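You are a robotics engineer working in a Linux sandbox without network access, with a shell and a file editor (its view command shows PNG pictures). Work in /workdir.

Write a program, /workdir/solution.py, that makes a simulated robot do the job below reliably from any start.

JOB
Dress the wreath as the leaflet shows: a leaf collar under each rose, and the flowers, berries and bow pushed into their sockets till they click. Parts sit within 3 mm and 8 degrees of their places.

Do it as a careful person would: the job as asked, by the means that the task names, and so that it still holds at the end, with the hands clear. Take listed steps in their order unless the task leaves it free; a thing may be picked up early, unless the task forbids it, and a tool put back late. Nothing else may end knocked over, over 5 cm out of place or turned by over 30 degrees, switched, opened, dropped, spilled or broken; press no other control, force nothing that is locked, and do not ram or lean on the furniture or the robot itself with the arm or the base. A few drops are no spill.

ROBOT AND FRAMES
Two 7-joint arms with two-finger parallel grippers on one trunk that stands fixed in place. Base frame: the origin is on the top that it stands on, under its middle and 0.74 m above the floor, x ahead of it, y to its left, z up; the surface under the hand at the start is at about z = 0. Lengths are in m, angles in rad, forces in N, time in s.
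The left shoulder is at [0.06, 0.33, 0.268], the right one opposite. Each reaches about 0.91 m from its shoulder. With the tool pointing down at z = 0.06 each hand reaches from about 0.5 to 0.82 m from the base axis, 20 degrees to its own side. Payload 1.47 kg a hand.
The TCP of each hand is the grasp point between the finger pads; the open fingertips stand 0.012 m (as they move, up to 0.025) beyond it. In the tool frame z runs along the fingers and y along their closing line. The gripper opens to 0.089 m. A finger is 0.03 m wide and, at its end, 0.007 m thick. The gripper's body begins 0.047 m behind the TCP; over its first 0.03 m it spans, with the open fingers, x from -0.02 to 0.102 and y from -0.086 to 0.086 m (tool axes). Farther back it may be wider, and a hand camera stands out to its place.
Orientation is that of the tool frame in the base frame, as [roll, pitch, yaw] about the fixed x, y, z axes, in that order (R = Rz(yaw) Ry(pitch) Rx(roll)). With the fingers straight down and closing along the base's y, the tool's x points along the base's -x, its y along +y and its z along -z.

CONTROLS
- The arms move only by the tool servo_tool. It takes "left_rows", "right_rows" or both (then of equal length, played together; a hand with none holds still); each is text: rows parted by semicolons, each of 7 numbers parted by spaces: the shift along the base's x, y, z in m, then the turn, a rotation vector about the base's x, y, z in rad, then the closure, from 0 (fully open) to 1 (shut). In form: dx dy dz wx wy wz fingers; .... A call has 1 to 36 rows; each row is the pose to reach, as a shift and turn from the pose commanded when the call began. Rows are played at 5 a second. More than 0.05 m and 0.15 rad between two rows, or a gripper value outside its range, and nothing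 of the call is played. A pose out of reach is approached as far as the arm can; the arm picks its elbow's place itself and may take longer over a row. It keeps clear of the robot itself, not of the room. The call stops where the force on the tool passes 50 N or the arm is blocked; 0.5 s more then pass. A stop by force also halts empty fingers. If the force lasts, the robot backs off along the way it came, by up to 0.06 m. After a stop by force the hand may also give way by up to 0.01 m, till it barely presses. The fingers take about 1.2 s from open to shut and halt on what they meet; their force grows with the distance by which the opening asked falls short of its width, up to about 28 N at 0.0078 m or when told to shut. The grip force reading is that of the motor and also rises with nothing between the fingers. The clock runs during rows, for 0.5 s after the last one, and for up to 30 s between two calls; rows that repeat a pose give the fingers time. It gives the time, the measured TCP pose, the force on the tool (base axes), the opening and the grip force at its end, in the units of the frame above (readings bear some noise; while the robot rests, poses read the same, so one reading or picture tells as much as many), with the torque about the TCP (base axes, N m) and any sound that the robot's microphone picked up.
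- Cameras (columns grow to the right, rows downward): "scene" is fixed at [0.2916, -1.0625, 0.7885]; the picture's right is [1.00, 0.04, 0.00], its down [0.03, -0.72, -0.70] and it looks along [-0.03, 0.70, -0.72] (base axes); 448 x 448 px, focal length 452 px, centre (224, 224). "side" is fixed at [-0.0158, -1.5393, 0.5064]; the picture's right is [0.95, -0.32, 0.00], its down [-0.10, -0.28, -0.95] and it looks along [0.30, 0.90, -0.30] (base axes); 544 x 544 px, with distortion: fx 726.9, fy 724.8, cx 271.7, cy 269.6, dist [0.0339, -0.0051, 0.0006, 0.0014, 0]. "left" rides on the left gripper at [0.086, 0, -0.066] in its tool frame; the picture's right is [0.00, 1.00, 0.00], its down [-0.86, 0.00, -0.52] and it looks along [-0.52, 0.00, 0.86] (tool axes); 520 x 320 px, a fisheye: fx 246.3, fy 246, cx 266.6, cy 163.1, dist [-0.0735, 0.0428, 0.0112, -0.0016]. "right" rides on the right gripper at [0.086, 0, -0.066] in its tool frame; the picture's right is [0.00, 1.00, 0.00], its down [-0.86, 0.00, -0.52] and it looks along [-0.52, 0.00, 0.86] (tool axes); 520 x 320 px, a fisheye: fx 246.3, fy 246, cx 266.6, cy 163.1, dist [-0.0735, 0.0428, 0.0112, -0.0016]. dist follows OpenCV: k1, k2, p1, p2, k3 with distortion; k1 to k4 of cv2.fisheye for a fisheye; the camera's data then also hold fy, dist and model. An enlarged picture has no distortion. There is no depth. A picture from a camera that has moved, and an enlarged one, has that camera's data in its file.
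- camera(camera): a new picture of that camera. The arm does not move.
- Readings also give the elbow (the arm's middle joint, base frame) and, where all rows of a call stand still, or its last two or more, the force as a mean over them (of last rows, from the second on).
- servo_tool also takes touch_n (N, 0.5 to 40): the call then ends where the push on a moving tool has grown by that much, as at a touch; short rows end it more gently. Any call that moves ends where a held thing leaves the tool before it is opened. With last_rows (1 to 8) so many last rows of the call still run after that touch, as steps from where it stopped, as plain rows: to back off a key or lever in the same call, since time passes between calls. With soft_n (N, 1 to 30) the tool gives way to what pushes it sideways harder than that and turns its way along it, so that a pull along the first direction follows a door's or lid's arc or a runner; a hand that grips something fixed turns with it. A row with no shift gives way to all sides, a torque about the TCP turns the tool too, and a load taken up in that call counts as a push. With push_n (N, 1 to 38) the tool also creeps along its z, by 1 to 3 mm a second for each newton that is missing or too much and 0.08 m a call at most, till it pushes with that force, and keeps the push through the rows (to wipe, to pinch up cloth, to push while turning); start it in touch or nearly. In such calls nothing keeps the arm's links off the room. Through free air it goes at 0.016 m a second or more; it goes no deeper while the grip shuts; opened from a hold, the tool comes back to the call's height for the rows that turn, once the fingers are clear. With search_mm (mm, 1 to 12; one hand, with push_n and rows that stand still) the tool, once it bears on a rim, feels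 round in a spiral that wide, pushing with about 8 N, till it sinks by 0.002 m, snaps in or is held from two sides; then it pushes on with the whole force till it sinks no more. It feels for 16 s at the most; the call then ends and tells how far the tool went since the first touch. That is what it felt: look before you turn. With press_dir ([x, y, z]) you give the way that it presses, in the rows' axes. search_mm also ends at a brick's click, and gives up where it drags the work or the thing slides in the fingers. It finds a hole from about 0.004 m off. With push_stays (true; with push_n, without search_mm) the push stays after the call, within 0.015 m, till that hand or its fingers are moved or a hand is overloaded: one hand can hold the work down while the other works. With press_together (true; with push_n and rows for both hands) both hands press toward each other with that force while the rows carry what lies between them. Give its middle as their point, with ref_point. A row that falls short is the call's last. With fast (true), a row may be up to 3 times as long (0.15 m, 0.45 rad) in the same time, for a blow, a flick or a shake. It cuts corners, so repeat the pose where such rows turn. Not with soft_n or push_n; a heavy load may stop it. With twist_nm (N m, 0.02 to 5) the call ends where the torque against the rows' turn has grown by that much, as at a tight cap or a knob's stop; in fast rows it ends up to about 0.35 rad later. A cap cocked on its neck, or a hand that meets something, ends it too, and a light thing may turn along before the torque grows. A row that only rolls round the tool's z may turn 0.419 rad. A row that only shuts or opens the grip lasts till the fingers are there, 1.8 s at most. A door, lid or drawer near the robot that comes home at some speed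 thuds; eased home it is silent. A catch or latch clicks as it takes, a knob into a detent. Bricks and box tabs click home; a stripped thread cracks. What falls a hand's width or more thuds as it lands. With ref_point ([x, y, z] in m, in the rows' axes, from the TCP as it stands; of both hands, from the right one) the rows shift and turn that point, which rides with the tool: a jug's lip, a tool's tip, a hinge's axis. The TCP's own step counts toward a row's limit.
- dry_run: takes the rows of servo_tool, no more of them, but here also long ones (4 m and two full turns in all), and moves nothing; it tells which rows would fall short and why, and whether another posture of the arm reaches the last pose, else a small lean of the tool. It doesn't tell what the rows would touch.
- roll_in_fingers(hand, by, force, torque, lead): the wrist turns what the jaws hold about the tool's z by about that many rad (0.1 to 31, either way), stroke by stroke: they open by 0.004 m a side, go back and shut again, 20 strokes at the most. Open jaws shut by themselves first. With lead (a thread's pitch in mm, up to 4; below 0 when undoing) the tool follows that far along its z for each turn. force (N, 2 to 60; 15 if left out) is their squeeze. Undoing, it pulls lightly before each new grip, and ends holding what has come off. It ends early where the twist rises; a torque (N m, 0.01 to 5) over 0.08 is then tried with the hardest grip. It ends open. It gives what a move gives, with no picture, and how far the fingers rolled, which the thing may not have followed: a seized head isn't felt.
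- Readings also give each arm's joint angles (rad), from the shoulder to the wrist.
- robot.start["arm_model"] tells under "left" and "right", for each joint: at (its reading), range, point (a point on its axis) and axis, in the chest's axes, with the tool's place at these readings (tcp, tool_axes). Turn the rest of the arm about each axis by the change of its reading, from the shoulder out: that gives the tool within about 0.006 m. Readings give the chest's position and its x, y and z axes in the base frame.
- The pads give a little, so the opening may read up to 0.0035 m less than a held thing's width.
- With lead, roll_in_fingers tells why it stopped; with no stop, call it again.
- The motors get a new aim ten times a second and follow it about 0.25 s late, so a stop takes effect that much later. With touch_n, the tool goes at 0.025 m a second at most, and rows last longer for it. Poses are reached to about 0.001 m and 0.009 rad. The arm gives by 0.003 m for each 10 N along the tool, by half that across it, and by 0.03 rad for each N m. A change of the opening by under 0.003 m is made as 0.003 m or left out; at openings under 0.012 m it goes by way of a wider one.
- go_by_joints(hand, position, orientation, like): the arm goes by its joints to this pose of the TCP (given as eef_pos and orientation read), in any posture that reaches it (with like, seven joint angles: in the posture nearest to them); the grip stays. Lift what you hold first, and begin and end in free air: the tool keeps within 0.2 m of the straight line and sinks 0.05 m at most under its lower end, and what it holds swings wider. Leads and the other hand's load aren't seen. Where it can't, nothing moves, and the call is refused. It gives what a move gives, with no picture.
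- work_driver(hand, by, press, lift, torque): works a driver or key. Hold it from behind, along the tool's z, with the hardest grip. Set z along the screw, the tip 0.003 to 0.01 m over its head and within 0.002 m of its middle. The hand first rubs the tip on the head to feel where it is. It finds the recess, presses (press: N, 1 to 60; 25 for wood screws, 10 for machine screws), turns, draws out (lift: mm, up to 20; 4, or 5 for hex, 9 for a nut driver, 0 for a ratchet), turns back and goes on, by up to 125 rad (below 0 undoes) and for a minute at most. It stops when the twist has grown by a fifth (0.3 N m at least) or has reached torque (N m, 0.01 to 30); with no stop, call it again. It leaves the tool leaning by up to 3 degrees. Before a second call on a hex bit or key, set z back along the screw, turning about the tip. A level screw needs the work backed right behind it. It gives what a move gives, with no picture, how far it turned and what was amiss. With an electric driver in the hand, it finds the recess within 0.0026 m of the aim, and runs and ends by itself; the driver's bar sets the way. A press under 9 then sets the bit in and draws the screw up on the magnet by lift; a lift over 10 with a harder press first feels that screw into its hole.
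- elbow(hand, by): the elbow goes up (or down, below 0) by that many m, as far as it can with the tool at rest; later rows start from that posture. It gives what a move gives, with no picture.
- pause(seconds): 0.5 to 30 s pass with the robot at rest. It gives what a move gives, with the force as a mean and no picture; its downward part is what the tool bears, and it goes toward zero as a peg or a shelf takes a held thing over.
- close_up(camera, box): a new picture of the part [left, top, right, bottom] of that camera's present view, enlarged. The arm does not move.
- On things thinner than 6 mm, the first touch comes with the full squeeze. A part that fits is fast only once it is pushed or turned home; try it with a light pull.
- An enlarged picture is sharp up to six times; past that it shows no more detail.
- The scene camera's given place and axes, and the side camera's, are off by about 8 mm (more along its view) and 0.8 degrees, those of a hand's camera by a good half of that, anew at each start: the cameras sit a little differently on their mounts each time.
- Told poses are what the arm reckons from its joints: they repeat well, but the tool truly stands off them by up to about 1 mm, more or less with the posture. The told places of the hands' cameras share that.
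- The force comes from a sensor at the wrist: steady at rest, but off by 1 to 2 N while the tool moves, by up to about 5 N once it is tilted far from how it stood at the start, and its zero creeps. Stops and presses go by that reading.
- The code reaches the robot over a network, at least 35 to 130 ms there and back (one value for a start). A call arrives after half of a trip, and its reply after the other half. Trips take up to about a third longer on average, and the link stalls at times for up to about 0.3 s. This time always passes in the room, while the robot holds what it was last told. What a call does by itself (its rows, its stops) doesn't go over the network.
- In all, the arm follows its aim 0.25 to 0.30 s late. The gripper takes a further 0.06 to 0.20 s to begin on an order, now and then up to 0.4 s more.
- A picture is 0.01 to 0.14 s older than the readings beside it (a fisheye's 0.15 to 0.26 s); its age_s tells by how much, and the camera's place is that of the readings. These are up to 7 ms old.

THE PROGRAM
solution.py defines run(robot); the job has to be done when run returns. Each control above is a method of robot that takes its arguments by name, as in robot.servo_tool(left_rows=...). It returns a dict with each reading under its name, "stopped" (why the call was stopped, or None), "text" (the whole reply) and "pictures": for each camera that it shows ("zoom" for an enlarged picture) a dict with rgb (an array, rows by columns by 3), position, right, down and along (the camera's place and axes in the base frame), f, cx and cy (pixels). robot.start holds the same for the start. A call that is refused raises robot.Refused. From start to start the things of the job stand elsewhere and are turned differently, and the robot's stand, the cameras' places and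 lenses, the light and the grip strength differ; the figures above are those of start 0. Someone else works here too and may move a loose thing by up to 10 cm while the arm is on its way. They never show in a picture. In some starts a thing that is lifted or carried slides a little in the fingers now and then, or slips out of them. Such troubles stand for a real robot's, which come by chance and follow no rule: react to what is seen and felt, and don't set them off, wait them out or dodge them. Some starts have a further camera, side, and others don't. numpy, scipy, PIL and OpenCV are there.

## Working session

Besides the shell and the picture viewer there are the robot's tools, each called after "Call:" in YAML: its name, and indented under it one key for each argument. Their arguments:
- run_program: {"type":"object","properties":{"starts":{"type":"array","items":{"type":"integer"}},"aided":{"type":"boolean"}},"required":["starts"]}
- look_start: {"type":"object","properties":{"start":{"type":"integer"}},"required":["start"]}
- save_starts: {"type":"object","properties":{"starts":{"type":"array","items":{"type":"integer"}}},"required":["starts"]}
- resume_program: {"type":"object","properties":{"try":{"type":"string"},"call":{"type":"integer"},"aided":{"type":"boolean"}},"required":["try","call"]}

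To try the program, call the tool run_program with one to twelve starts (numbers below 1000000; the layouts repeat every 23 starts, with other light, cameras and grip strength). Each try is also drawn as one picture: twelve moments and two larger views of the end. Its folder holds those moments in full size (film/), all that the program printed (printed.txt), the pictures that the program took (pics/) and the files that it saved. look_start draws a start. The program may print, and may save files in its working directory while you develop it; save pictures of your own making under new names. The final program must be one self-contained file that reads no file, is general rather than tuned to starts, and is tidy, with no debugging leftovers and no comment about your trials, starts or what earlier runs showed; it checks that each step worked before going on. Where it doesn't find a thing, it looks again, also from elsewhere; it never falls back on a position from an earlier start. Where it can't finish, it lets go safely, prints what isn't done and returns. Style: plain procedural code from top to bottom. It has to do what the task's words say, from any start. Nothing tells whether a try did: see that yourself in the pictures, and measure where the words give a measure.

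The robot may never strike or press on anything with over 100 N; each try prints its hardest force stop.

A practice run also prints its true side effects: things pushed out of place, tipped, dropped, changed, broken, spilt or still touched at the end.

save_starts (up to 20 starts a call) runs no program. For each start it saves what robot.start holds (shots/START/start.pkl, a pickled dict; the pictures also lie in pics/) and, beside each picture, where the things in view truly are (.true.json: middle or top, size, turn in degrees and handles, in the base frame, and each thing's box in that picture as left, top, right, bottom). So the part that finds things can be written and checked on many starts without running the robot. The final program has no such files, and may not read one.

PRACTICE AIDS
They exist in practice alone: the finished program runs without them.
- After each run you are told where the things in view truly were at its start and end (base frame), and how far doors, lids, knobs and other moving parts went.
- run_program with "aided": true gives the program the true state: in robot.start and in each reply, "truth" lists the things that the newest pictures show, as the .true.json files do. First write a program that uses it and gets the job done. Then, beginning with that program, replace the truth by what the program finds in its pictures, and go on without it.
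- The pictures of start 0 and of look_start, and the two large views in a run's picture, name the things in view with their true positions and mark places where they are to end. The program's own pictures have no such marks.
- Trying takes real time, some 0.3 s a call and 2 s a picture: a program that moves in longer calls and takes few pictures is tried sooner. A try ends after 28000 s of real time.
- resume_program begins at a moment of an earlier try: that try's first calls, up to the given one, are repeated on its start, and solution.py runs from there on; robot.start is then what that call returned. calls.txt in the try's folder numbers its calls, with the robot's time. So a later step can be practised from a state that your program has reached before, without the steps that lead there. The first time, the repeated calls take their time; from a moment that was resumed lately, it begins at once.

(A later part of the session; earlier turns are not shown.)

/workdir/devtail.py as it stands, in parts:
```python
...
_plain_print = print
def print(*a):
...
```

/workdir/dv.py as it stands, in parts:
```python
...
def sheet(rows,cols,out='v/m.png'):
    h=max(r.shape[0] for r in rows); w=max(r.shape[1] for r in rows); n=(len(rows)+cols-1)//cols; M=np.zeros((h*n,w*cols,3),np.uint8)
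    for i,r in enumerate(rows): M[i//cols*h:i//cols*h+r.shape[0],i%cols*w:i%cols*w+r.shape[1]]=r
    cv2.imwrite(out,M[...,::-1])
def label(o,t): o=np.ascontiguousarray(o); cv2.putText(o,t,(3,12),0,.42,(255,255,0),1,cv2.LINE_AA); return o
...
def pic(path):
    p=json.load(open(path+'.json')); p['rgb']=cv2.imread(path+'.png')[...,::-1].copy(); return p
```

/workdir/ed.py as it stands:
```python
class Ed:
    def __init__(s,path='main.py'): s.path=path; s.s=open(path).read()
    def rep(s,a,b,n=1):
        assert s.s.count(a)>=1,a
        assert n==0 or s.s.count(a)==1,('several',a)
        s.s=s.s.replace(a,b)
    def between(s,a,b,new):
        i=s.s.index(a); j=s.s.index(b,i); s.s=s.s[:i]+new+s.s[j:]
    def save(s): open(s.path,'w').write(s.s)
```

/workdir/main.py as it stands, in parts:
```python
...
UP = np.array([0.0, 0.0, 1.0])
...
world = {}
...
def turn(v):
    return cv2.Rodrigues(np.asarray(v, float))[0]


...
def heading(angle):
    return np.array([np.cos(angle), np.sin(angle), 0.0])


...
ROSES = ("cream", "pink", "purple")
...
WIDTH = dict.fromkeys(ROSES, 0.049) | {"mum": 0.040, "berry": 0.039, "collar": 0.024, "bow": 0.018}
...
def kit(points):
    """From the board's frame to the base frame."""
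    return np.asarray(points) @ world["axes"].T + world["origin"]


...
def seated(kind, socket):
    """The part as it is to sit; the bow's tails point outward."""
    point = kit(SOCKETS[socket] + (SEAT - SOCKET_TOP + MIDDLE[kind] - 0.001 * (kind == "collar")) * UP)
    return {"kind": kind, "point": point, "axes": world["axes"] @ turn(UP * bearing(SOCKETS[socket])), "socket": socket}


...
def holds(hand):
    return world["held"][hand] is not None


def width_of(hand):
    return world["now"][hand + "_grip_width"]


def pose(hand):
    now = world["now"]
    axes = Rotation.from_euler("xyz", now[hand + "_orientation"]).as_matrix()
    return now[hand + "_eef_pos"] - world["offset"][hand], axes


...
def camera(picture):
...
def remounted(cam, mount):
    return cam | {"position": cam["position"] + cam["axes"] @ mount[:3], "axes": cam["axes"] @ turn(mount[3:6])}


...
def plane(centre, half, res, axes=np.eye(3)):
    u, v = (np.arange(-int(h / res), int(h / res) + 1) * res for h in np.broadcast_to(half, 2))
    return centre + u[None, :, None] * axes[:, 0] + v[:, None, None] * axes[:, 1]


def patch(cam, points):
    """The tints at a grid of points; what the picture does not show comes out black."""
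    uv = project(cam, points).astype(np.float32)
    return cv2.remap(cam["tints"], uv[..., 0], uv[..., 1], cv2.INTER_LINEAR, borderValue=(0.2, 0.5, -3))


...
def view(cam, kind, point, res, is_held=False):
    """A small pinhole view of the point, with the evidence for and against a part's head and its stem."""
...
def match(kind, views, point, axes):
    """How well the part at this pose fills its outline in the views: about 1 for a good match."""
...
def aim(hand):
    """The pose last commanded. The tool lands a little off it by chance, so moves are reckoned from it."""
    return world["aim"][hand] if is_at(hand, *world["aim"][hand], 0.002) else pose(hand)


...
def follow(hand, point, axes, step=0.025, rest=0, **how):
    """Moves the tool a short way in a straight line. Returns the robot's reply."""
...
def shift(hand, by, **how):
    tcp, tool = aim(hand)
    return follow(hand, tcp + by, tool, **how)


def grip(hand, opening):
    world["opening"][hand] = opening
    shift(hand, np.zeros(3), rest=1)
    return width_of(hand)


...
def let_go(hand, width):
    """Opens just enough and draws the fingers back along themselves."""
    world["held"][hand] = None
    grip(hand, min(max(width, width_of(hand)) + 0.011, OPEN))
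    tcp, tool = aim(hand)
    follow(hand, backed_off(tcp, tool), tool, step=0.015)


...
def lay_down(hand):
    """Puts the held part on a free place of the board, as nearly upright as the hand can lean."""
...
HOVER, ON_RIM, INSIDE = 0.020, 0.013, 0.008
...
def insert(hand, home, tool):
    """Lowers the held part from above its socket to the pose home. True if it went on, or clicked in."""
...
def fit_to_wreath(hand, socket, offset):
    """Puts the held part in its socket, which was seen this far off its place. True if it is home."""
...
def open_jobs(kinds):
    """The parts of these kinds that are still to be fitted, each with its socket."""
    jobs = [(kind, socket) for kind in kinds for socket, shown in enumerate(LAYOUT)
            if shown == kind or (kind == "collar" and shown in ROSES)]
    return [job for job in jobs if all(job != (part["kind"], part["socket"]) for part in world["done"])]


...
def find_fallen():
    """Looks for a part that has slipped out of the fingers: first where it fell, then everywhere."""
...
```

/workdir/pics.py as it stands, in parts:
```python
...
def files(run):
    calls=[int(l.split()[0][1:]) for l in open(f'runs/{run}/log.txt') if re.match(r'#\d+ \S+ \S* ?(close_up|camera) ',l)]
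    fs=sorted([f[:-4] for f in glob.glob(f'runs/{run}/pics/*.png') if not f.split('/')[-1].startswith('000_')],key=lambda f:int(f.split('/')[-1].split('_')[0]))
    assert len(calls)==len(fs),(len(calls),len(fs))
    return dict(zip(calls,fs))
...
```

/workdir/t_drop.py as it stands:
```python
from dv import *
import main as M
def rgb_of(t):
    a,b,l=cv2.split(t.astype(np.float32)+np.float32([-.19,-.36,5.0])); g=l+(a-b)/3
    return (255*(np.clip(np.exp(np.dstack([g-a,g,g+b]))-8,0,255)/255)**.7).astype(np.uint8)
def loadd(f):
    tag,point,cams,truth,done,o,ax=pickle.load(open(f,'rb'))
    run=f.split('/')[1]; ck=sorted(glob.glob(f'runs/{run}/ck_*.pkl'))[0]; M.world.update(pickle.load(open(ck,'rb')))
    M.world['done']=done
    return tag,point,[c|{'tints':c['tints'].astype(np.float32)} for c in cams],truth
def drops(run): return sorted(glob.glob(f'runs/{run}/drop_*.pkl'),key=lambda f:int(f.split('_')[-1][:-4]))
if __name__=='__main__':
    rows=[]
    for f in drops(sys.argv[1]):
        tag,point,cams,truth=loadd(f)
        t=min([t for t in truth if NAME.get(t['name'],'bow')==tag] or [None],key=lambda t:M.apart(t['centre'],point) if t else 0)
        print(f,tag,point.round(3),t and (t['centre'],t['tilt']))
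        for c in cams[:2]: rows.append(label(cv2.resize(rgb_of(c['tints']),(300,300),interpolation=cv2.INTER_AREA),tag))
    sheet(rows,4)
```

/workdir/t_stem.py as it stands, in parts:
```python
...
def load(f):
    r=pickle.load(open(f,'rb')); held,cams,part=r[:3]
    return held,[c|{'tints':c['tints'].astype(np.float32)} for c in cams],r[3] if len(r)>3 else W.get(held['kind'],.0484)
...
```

View /workdir/v/m.png

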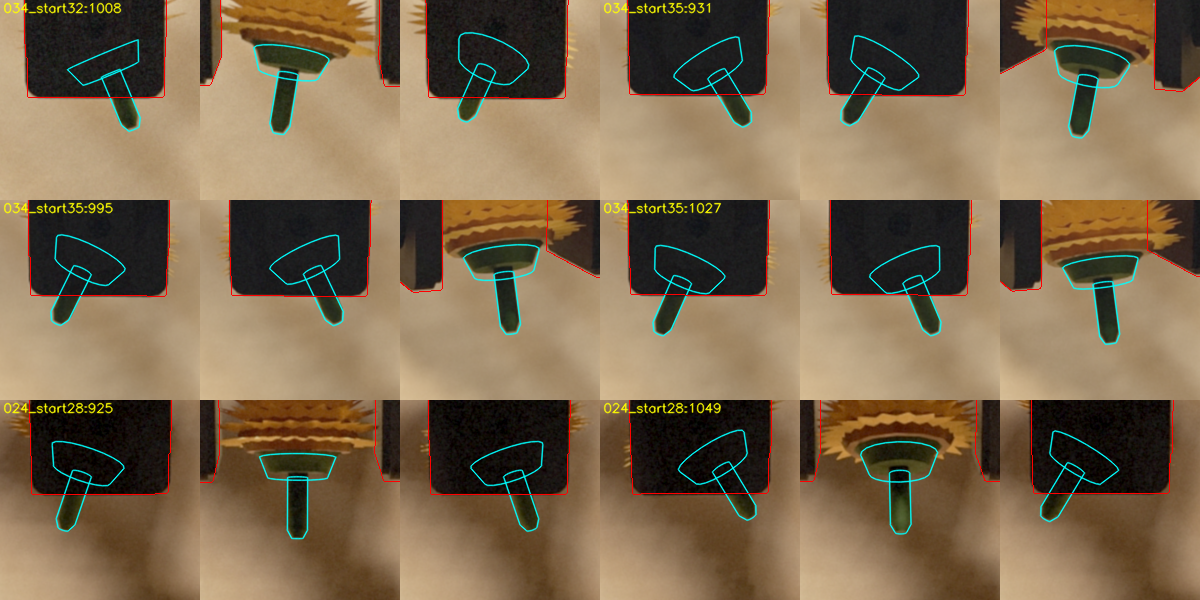

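```bash
cd /workdir && ls runs/034_start35/pics | sed 's/^[0-9]*_//' | sort | uniq -c; f=$(ls runs/034_start35/pics/*zoom.json | tail -1); head -c 700 $f; echo; cat > t_ins.py <<'E'
import pickle,numpy as np,sys
np.set_printoptions(precision=1,suppress=True)
for run in sys.argv[1:]:
    seen,o,ax=pickle.load(open(f'runs/{run}/inspect.pkl','rb'))
    print(run,len(seen),[ (t['name'],t['centre'],t['yaw'],t['tilt']) for t in seen.values() if 'bow' in t['name']], 'max tilt',max(t['tilt'] for t in seen.values() if np.linalg.norm((np.array(t['centre'])-o)[:2])<.15), sorted({t['name'] for t in seen.values()}))
E
python t_ins.py 034_start{48,33,34,36,37,38}
```

```text
      1 left.json
      1 left.png
     30 right.json
     30 right.png
      1 scene.json
      1 scene.png
      1 side.json
      1 side.png
    277 zoom.json
    277 zoom.png
{"position": [0.56, 0.3585, 0.3076], "right": [0.8117, -0.5839, 0.0002], "down": [-0.4378, -0.6083, 0.662], "along": [-0.3865, -0.5376, -0.7495], "f": 1362.3, "cx": 266.4, "cy": -27.2, "age_s": 0.239}
034_start48 16 [] max tilt 0 ['berry pick', 'cream rose', 'leaf collar', 'pink rose', 'purple rose', 'yellow mum']
034_start33 16 [] max tilt 0 ['berry pick', 'cream rose', 'leaf collar', 'pink rose', 'purple rose', 'yellow mum']
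034_start34 16 [] max tilt 0 ['berry pick', 'cream rose', 'leaf collar', 'pink rose', 'purple rose', 'yellow mum']
034_start36 16 [] max tilt 0 ['berry pick', 'cream rose', 'leaf collar', 'pink rose', 'purple rose', 'yellow mum']
034_start37 16 [] max tilt 0 ['berry pick', 'cream rose', 'leaf collar', 'pink rose', 'purple rose', 'yellow mum']
034_start38 16 [] max tilt 0 ['berry pick', 'cream rose', 'leaf collar', 'pink rose', 'purple rose', 'yellow mum']
```

```bash
cd /workdir && cat > t_end.py <<'E'
import sys,re
from dv import *
import main as M, pics
from t_drop import rgb_of
rows=[]
for run in sys.argv[1:]:
    F=pics.files(run); calls=sorted(F); w=pickle.load(open(sorted(glob.glob(f'runs/{run}/ck_*.pkl'))[0],'rb')); M.world.update(w)
    cam=M.remounted(M.camera(pic(F[calls[-15]])),w['mount']['right']); cam['position']=cam['position']-w['offset']['right']
    rows.append(label(rgb_of(M.patch(cam,M.plane(M.kit([0,0,.06]),.19,.001,M.turn([np.pi,0,0])@M.turn([0,0,np.pi/2]).T))),run))
    seat=M.seated('bow',0); v=M.view(cam,'bow',seat['point'],.0005,True)
    best=max((M.match('bow',[v],seat['point']+[dx,dy,0],seat['axes']@M.turn([0,0,np.radians(a)])),a,dx,dy) for a in range(-15,16) for dx in np.arange(-3,4)*.001 for dy in np.arange(-3,4)*.001)
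    print(run,'bow score %.2f yaw %d shift %.3f %.3f'%best)
if len(rows)<=5:
    run=sys.argv[1]; F=pics.files(run); w=pickle.load(open(sorted(glob.glob(f'runs/{run}/ck_*.pkl'))[0],'rb')); foot,ax=w['leaflet']
    cam=M.remounted(M.camera(pic(F[sorted(F)[8]])),w['mount']['right'])
    rows.append(rgb_of(M.patch(cam,M.plane(foot+.15*ax[:,1],(.21,.15),.001,ax*[1,-1,-1]))))
sheet(rows,3)
E
python t_end.py 034_start{48,33,34,37,38}
```

```text
034_start48 bow score 1.60 yaw 4 shift 0.002 -0.001
034_start33 bow score 1.50 yaw -1 shift 0.000 -0.001
034_start34 bow score 1.54 yaw 0 shift 0.000 0.000
034_start37 bow score 1.65 yaw -1 shift 0.002 0.000
034_start38 bow score 1.68 yaw -2 shift 0.000 -0.001
```

View /workdir/v/m.png

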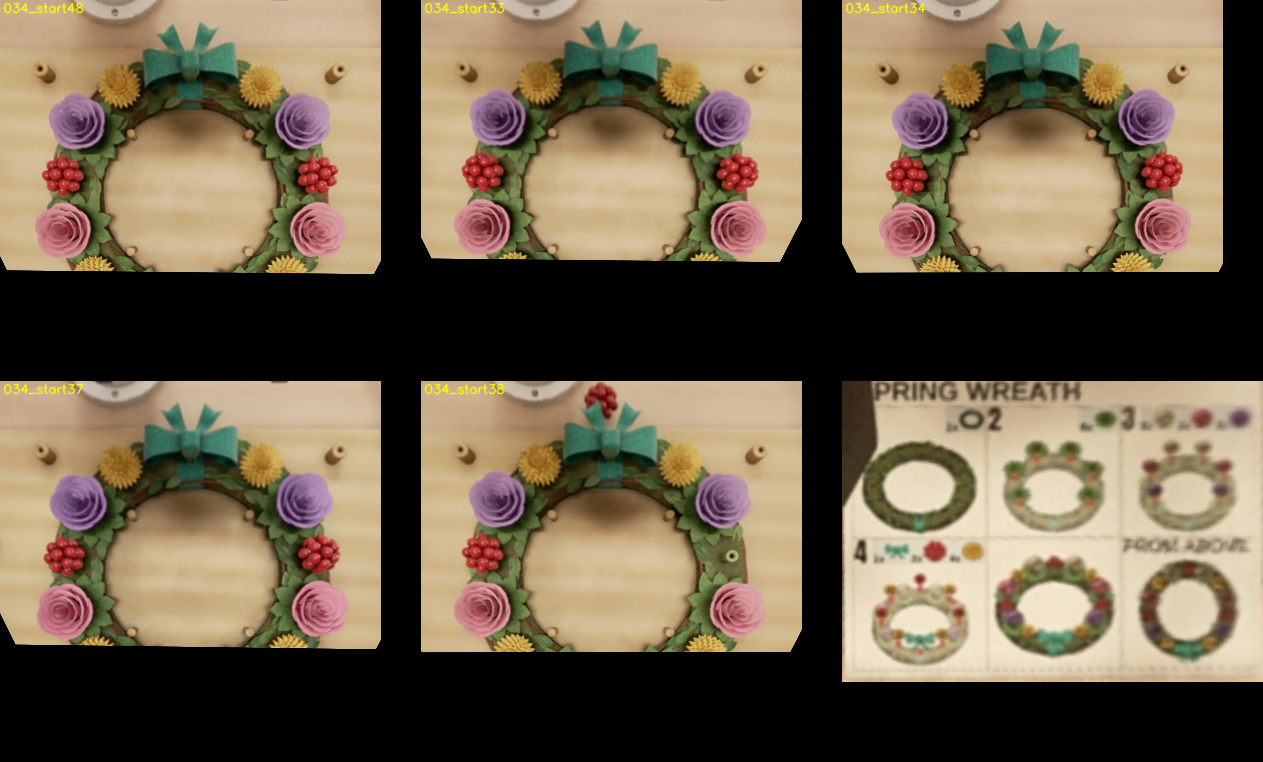

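```bash
cd /workdir; cat > solution.py <<'E'
import numpy as np
def run(robot):
    def show(tag, r):
        t = robot.camera(camera="right").get("truth") or []
        c = [(x["centre"], x["tilt"]) for x in t if x["name"] == "yellow mum" and abs(x["centre"][1] + 0.312) < 0.02]
        print(tag, r["right_eef_pos"], r["right_ft_force"], r["right_wrist_torque"], c, "snap" in r.get("text", ""))
    def move(d, w, n, rest=0, **k):
        return robot.servo_tool(right_rows=";".join("%.5f %.5f %.5f %.5f %.5f %.5f 1" % (*(np.r_[d, w] * min(i + 1, n) / n),) for i in range(n + rest)), **k)
    show("hover", robot.start)
    for d in (0.009, 0.003, 0.002, 0.002):
        show("down", move([0, 0, -d], [0, 0, 0], 5, 2))
    robot.camera(camera="right")
    robot.close_up(camera="right", box=[160, 110, 370, 320])
E
```

```text
(no output)
```

Call:
resume_program:
  try: "034_start35"
  call: 935
  aided: true

```text
start 35: the program ran to its end; ended at 1334 s after 11 calls; force stops 0; side effects: wr mum is still touched; picture: runs/035_start35/film.png
truly, at the start (base frame, m): leaf collar middle [0.168, 0.044, 0.016], turned 169.0 degrees; leaf collar middle [0.22, 0.152, 0.016], turned -73.0 degrees; leaf collar middle [0.39, -0.025, 0.016], turned -97.0 degrees; leaf collar middle [0.364, 0.183, 0.016], turned 101.0 degrees; leaf collar middle [0.491, 0.033, 0.016], turned 159.0 degrees; leaf collar middle [0.492, 0.202, 0.016], turned 100.0 degrees; yellow mum middle [0.171, -0.042, 0.029], turned 81.0 degrees; purple rose middle [0.465, -0.49, 0.034], turned -90.0 degrees; berry pick middle [0.233, -0.67, 0.031], turned -45.0 degrees; pink rose middle [0.4, -0.597, 0.032], turned 10.0 degrees; yellow mum middle [0.47, -0.07, 0.031], turned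 -90.0 degrees; cream rose middle [0.519, -0.685, 0.023], turned 79.0 degrees; berry pick middle [0.331, -0.584, 0.031], turned 50.0 degrees; cream rose middle [0.308, -0.713, 0.023], turned 167.0 degrees; yellow mum middle [0.19, -0.41, 0.031], turned -90.0 degrees; pink rose middle [0.335, -0.453, 0.032], turned 109.0 degrees
truly, at the end (base frame, m): leaf collar middle [0.446, -0.295, 0.036], turned 174.0 degrees; leaf collar middle [0.447, -0.188, 0.036], turned -55.0 degrees; leaf collar middle [0.258, -0.349, 0.036], turned -65.0 degrees; leaf collar middle [0.26, -0.129, 0.036], turned 99.0 degrees; leaf collar middle [0.364, -0.365, 0.036], turned 150.0 degrees; leaf collar middle [0.367, -0.116, 0.036], turned 74.0 degrees; yellow mum middle [0.171, -0.042, 0.029], turned 81.0 degrees; purple rose middle [0.258, -0.35, 0.054], turned 18.0 degrees; berry pick middle [0.312, -0.111, 0.053], turned -7.0 degrees; pink rose middle [0.367, -0.116, 0.054], turned -106.0 degrees; yellow mum middle [0.221, -0.312, 0.057], turned 118.0 degrees; cream rose middle [0.446, -0.295, 0.054], turned 54.0 degrees; berry pick middle [0.458, -0.241, 0.053], turned -30.0 degrees; cream rose middle [0.447, -0.187, 0.054], turned 71.0 degrees; yellow mum middle [0.19, -0.41, 0.031], turned -90.0 degrees; pink rose middle [0.364, -0.365, 0.054], turned 7.0 degrees
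hover [0.2255, -0.3174, 0.0913] [0.8, -1.4, -0.9] [0.23, 0.13, -0.03] [([0.221, -0.312, 0.07], 9)] False
down [0.2255, -0.3171, 0.0821] [1.3, -1.5, -0.9] [0.24, 0.17, -0.03] [([0.221, -0.312, 0.061], 8)] False
down [0.2256, -0.3172, 0.0791] [0.9, -1.3, -0.9] [0.23, 0.12, -0.03] [([0.221, -0.312, 0.058], 8)] False
down [0.2256, -0.3171, 0.0783] [-0.2, -0.8, 2.5] [0.23, 0.12, -0.03] [([0.221, -0.312, 0.057], 8)] False
down [0.2256, -0.317, 0.0779] [-2.6, 0.3, 10.0] [0.21, 0.11, -0.02] [([0.221, -0.312, 0.057], 8)] False
```

```bash
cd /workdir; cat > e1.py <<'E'
from ed import Ed
e=Ed()
e.between('def insert(','def fit_to_wreath(','''def insert(hand, home, tool):
    """Lowers the held part from above its socket to the pose home. True if it went on, or clicked in."""
    kind, unladen = world["held"][hand]["kind"], lifting_force(hand)

    def lower(depth, step, force):
        said = follow(hand, home + aside - depth * UP, tool, step=step, touch_n=force)["text"]
        print("   probe", force, "height %.1f" % (1000 * (pose(hand)[0] - home)[2]), "snap" in said)
        return (pose(hand)[0] - home)[2], "snap" in said

    for aside in [np.zeros(3)] + [0.0015 * heading(n * np.pi / 3) for n in (0, 2, 4, 1, 3, 5)]:
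        if aside.any():
            follow(hand, home + aside + HOVER * UP, tool)
        height, clicked = lower(0.0005, 0.0015, 4)
        if kind != "collar" and ON_RIM > height > INSIDE and holds(hand):
            height, clicked = lower(0.0005, 0.001, 10)
        if height < INSIDE or not holds(hand):
            break
    if kind == "collar" and height < INSIDE and holds(hand):
        return True
    for force in (11, 17, 17, 24):
        if height < INSIDE and holds(hand) and not clicked:
            if force == 24 or (force > 11 and height > 0.0025):
                let_settle(hand, home + aside + 0.001 * UP)
            height, clicked = lower(0.009, 0.001, force)
    if not clicked:
        lift(hand, unladen)
    return clicked


def let_settle(hand, point):
    """Loosens the grip so that a stem wedged askew in its socket can stand straight, and grips again at the point."""
    grip(hand, width_of(hand) + 0.006)
    follow(hand, point, aim(hand)[1], step=0.0015, touch_n=3)
    print("   settled", grip(hand, 0.0))


''')
e.rep('HOVER, ON_RIM, INSIDE = 0.020, 0.013, 0.008','HOVER, ON_RIM, INSIDE = 0.020, 0.013, 0.009')
e.rep('''    unladen = world["now"][hand + "_ft_force"][2]
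''','''    unladen = lifting_force(hand)
''')
e.between('''    shift(hand, 0.03 * UP, step=0.01)
    if unladen''','def lay_down(','''    world["parts"] = others
    return lift(hand, unladen)


''')
e.rep('''def is_still_there(''','''def lifting_force(hand):
    return -world["now"][hand + "_ft_force"][2]


def lift(hand, unladen):
    """Lifts the held part. It weighs next to nothing, so if it feels heavy it is caught, and is put back."""
    point, tool = aim(hand)
    shift(hand, 0.03 * UP, step=0.008)
    if lifting_force(hand) < unladen + 1.5 or not holds(hand):
        return True
    print("   heavy", unladen, lifting_force(hand))
    held = world["held"][hand]
    follow(hand, point, tool, step=0.003, touch_n=6)
    let_go(hand, WIDTH[held["kind"]])
    world["parts"].append({"kind": held["kind"], "point": point + tool @ held["point"], "axes": tool @ held["axes"], "score": 1})
    return False


def is_still_there(''')
e.rep('''STEPS = [("collar",), ROSES, ("bow", "berry", "mum")]''','''STEPS = [("collar",), ROSES, ("berry", "mum", "bow")]''')
e.rep('''    """False for what is printed on the leaflet, belongs to the robot, or lies in the wreath or a part fitted to it."""
    point, (foot, axes) = part["point"], world["leaflet"]
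''','''    """False for what is printed on the leaflet, belongs to the robot, or lies in the wreath or a part fitted to it."""
    if not open_jobs([part["kind"]]):
        return False
    point, (foot, axes) = part["point"], world["leaflet"]
''')
e.rep('''        if world["fallen"]:
            find_fallen()
''','''        if world["fallen"]:
            find_fallen()
        world["parts"] = list(filter(is_loose, world["parts"]))
''')
e.save()
E
python e1.py; ls runs/034_start35/ | grep "ck_[89]"; cat > x.py <<'E'


def run(robot):
    world.update(_pickle.load(open("/workdir/runs/034_start35/ck_900.pkl", "rb")), robot=robot)
    world["now"].update(robot.start)
    held = _pickle.load(open("/workdir/runs/034_start35/stem_931.pkl", "rb"))[2]
    world["held"]["right"], world["opening"]["right"] = held, 0.0
    def show(tag):
        t = robot.camera(camera="right").get("truth") or []
        _plain_print(tag, [(x["centre"], x["tilt"]) for x in t if x["name"] == "yellow mum" and abs(x["centre"][1] + 0.312) < 0.02])
    point, tool = pose("right")
    show("hover")
    global let_settle
    plain = let_settle
    def let_settle(*a):
        show("wedged"); plain(*a); show("settled")
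    _plain_print(insert("right", point - HOVER * UP, tool))
    show("end")
    let_go("right", 0.04)
    show("end")
E

```

```text
ck_817.pkl
ck_857.pkl
ck_901.pkl
ck_949.pkl
ck_964.pkl
ck_99.pkl
```

```bash
cd /workdir && cat x.py && wc -l main.py && cat mk.sh
```

```text
def run(robot):
    world.update(_pickle.load(open("/workdir/runs/034_start35/ck_900.pkl", "rb")), robot=robot)
    world["now"].update(robot.start)
    held = _pickle.load(open("/workdir/runs/034_start35/stem_931.pkl", "rb"))[2]
    world["held"]["right"], world["opening"]["right"] = held, 0.0
    def show(tag):
        t = robot.camera(camera="right").get("truth") or []
        _plain_print(tag, [(x["centre"], x["tilt"]) for x in t if x["name"] == "yellow mum" and abs(x["centre"][1] + 0.312) < 0.02])
    point, tool = pose("right")
    show("hover")
    global let_settle
    plain = let_settle
    def let_settle(*a):
        show("wedged"); plain(*a); show("settled")
    _plain_print(insert("right", point - HOVER * UP, tool))
    show("end")
    let_go("right", 0.04)
    show("end")
1382 main.py
#!/bin/bash
# usage: mk.sh [experiment.py]
cd /workdir; cat main.py devtail.py $1 > solution.py; python -c "import ast;ast.parse(open('solution.py').read())"
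```

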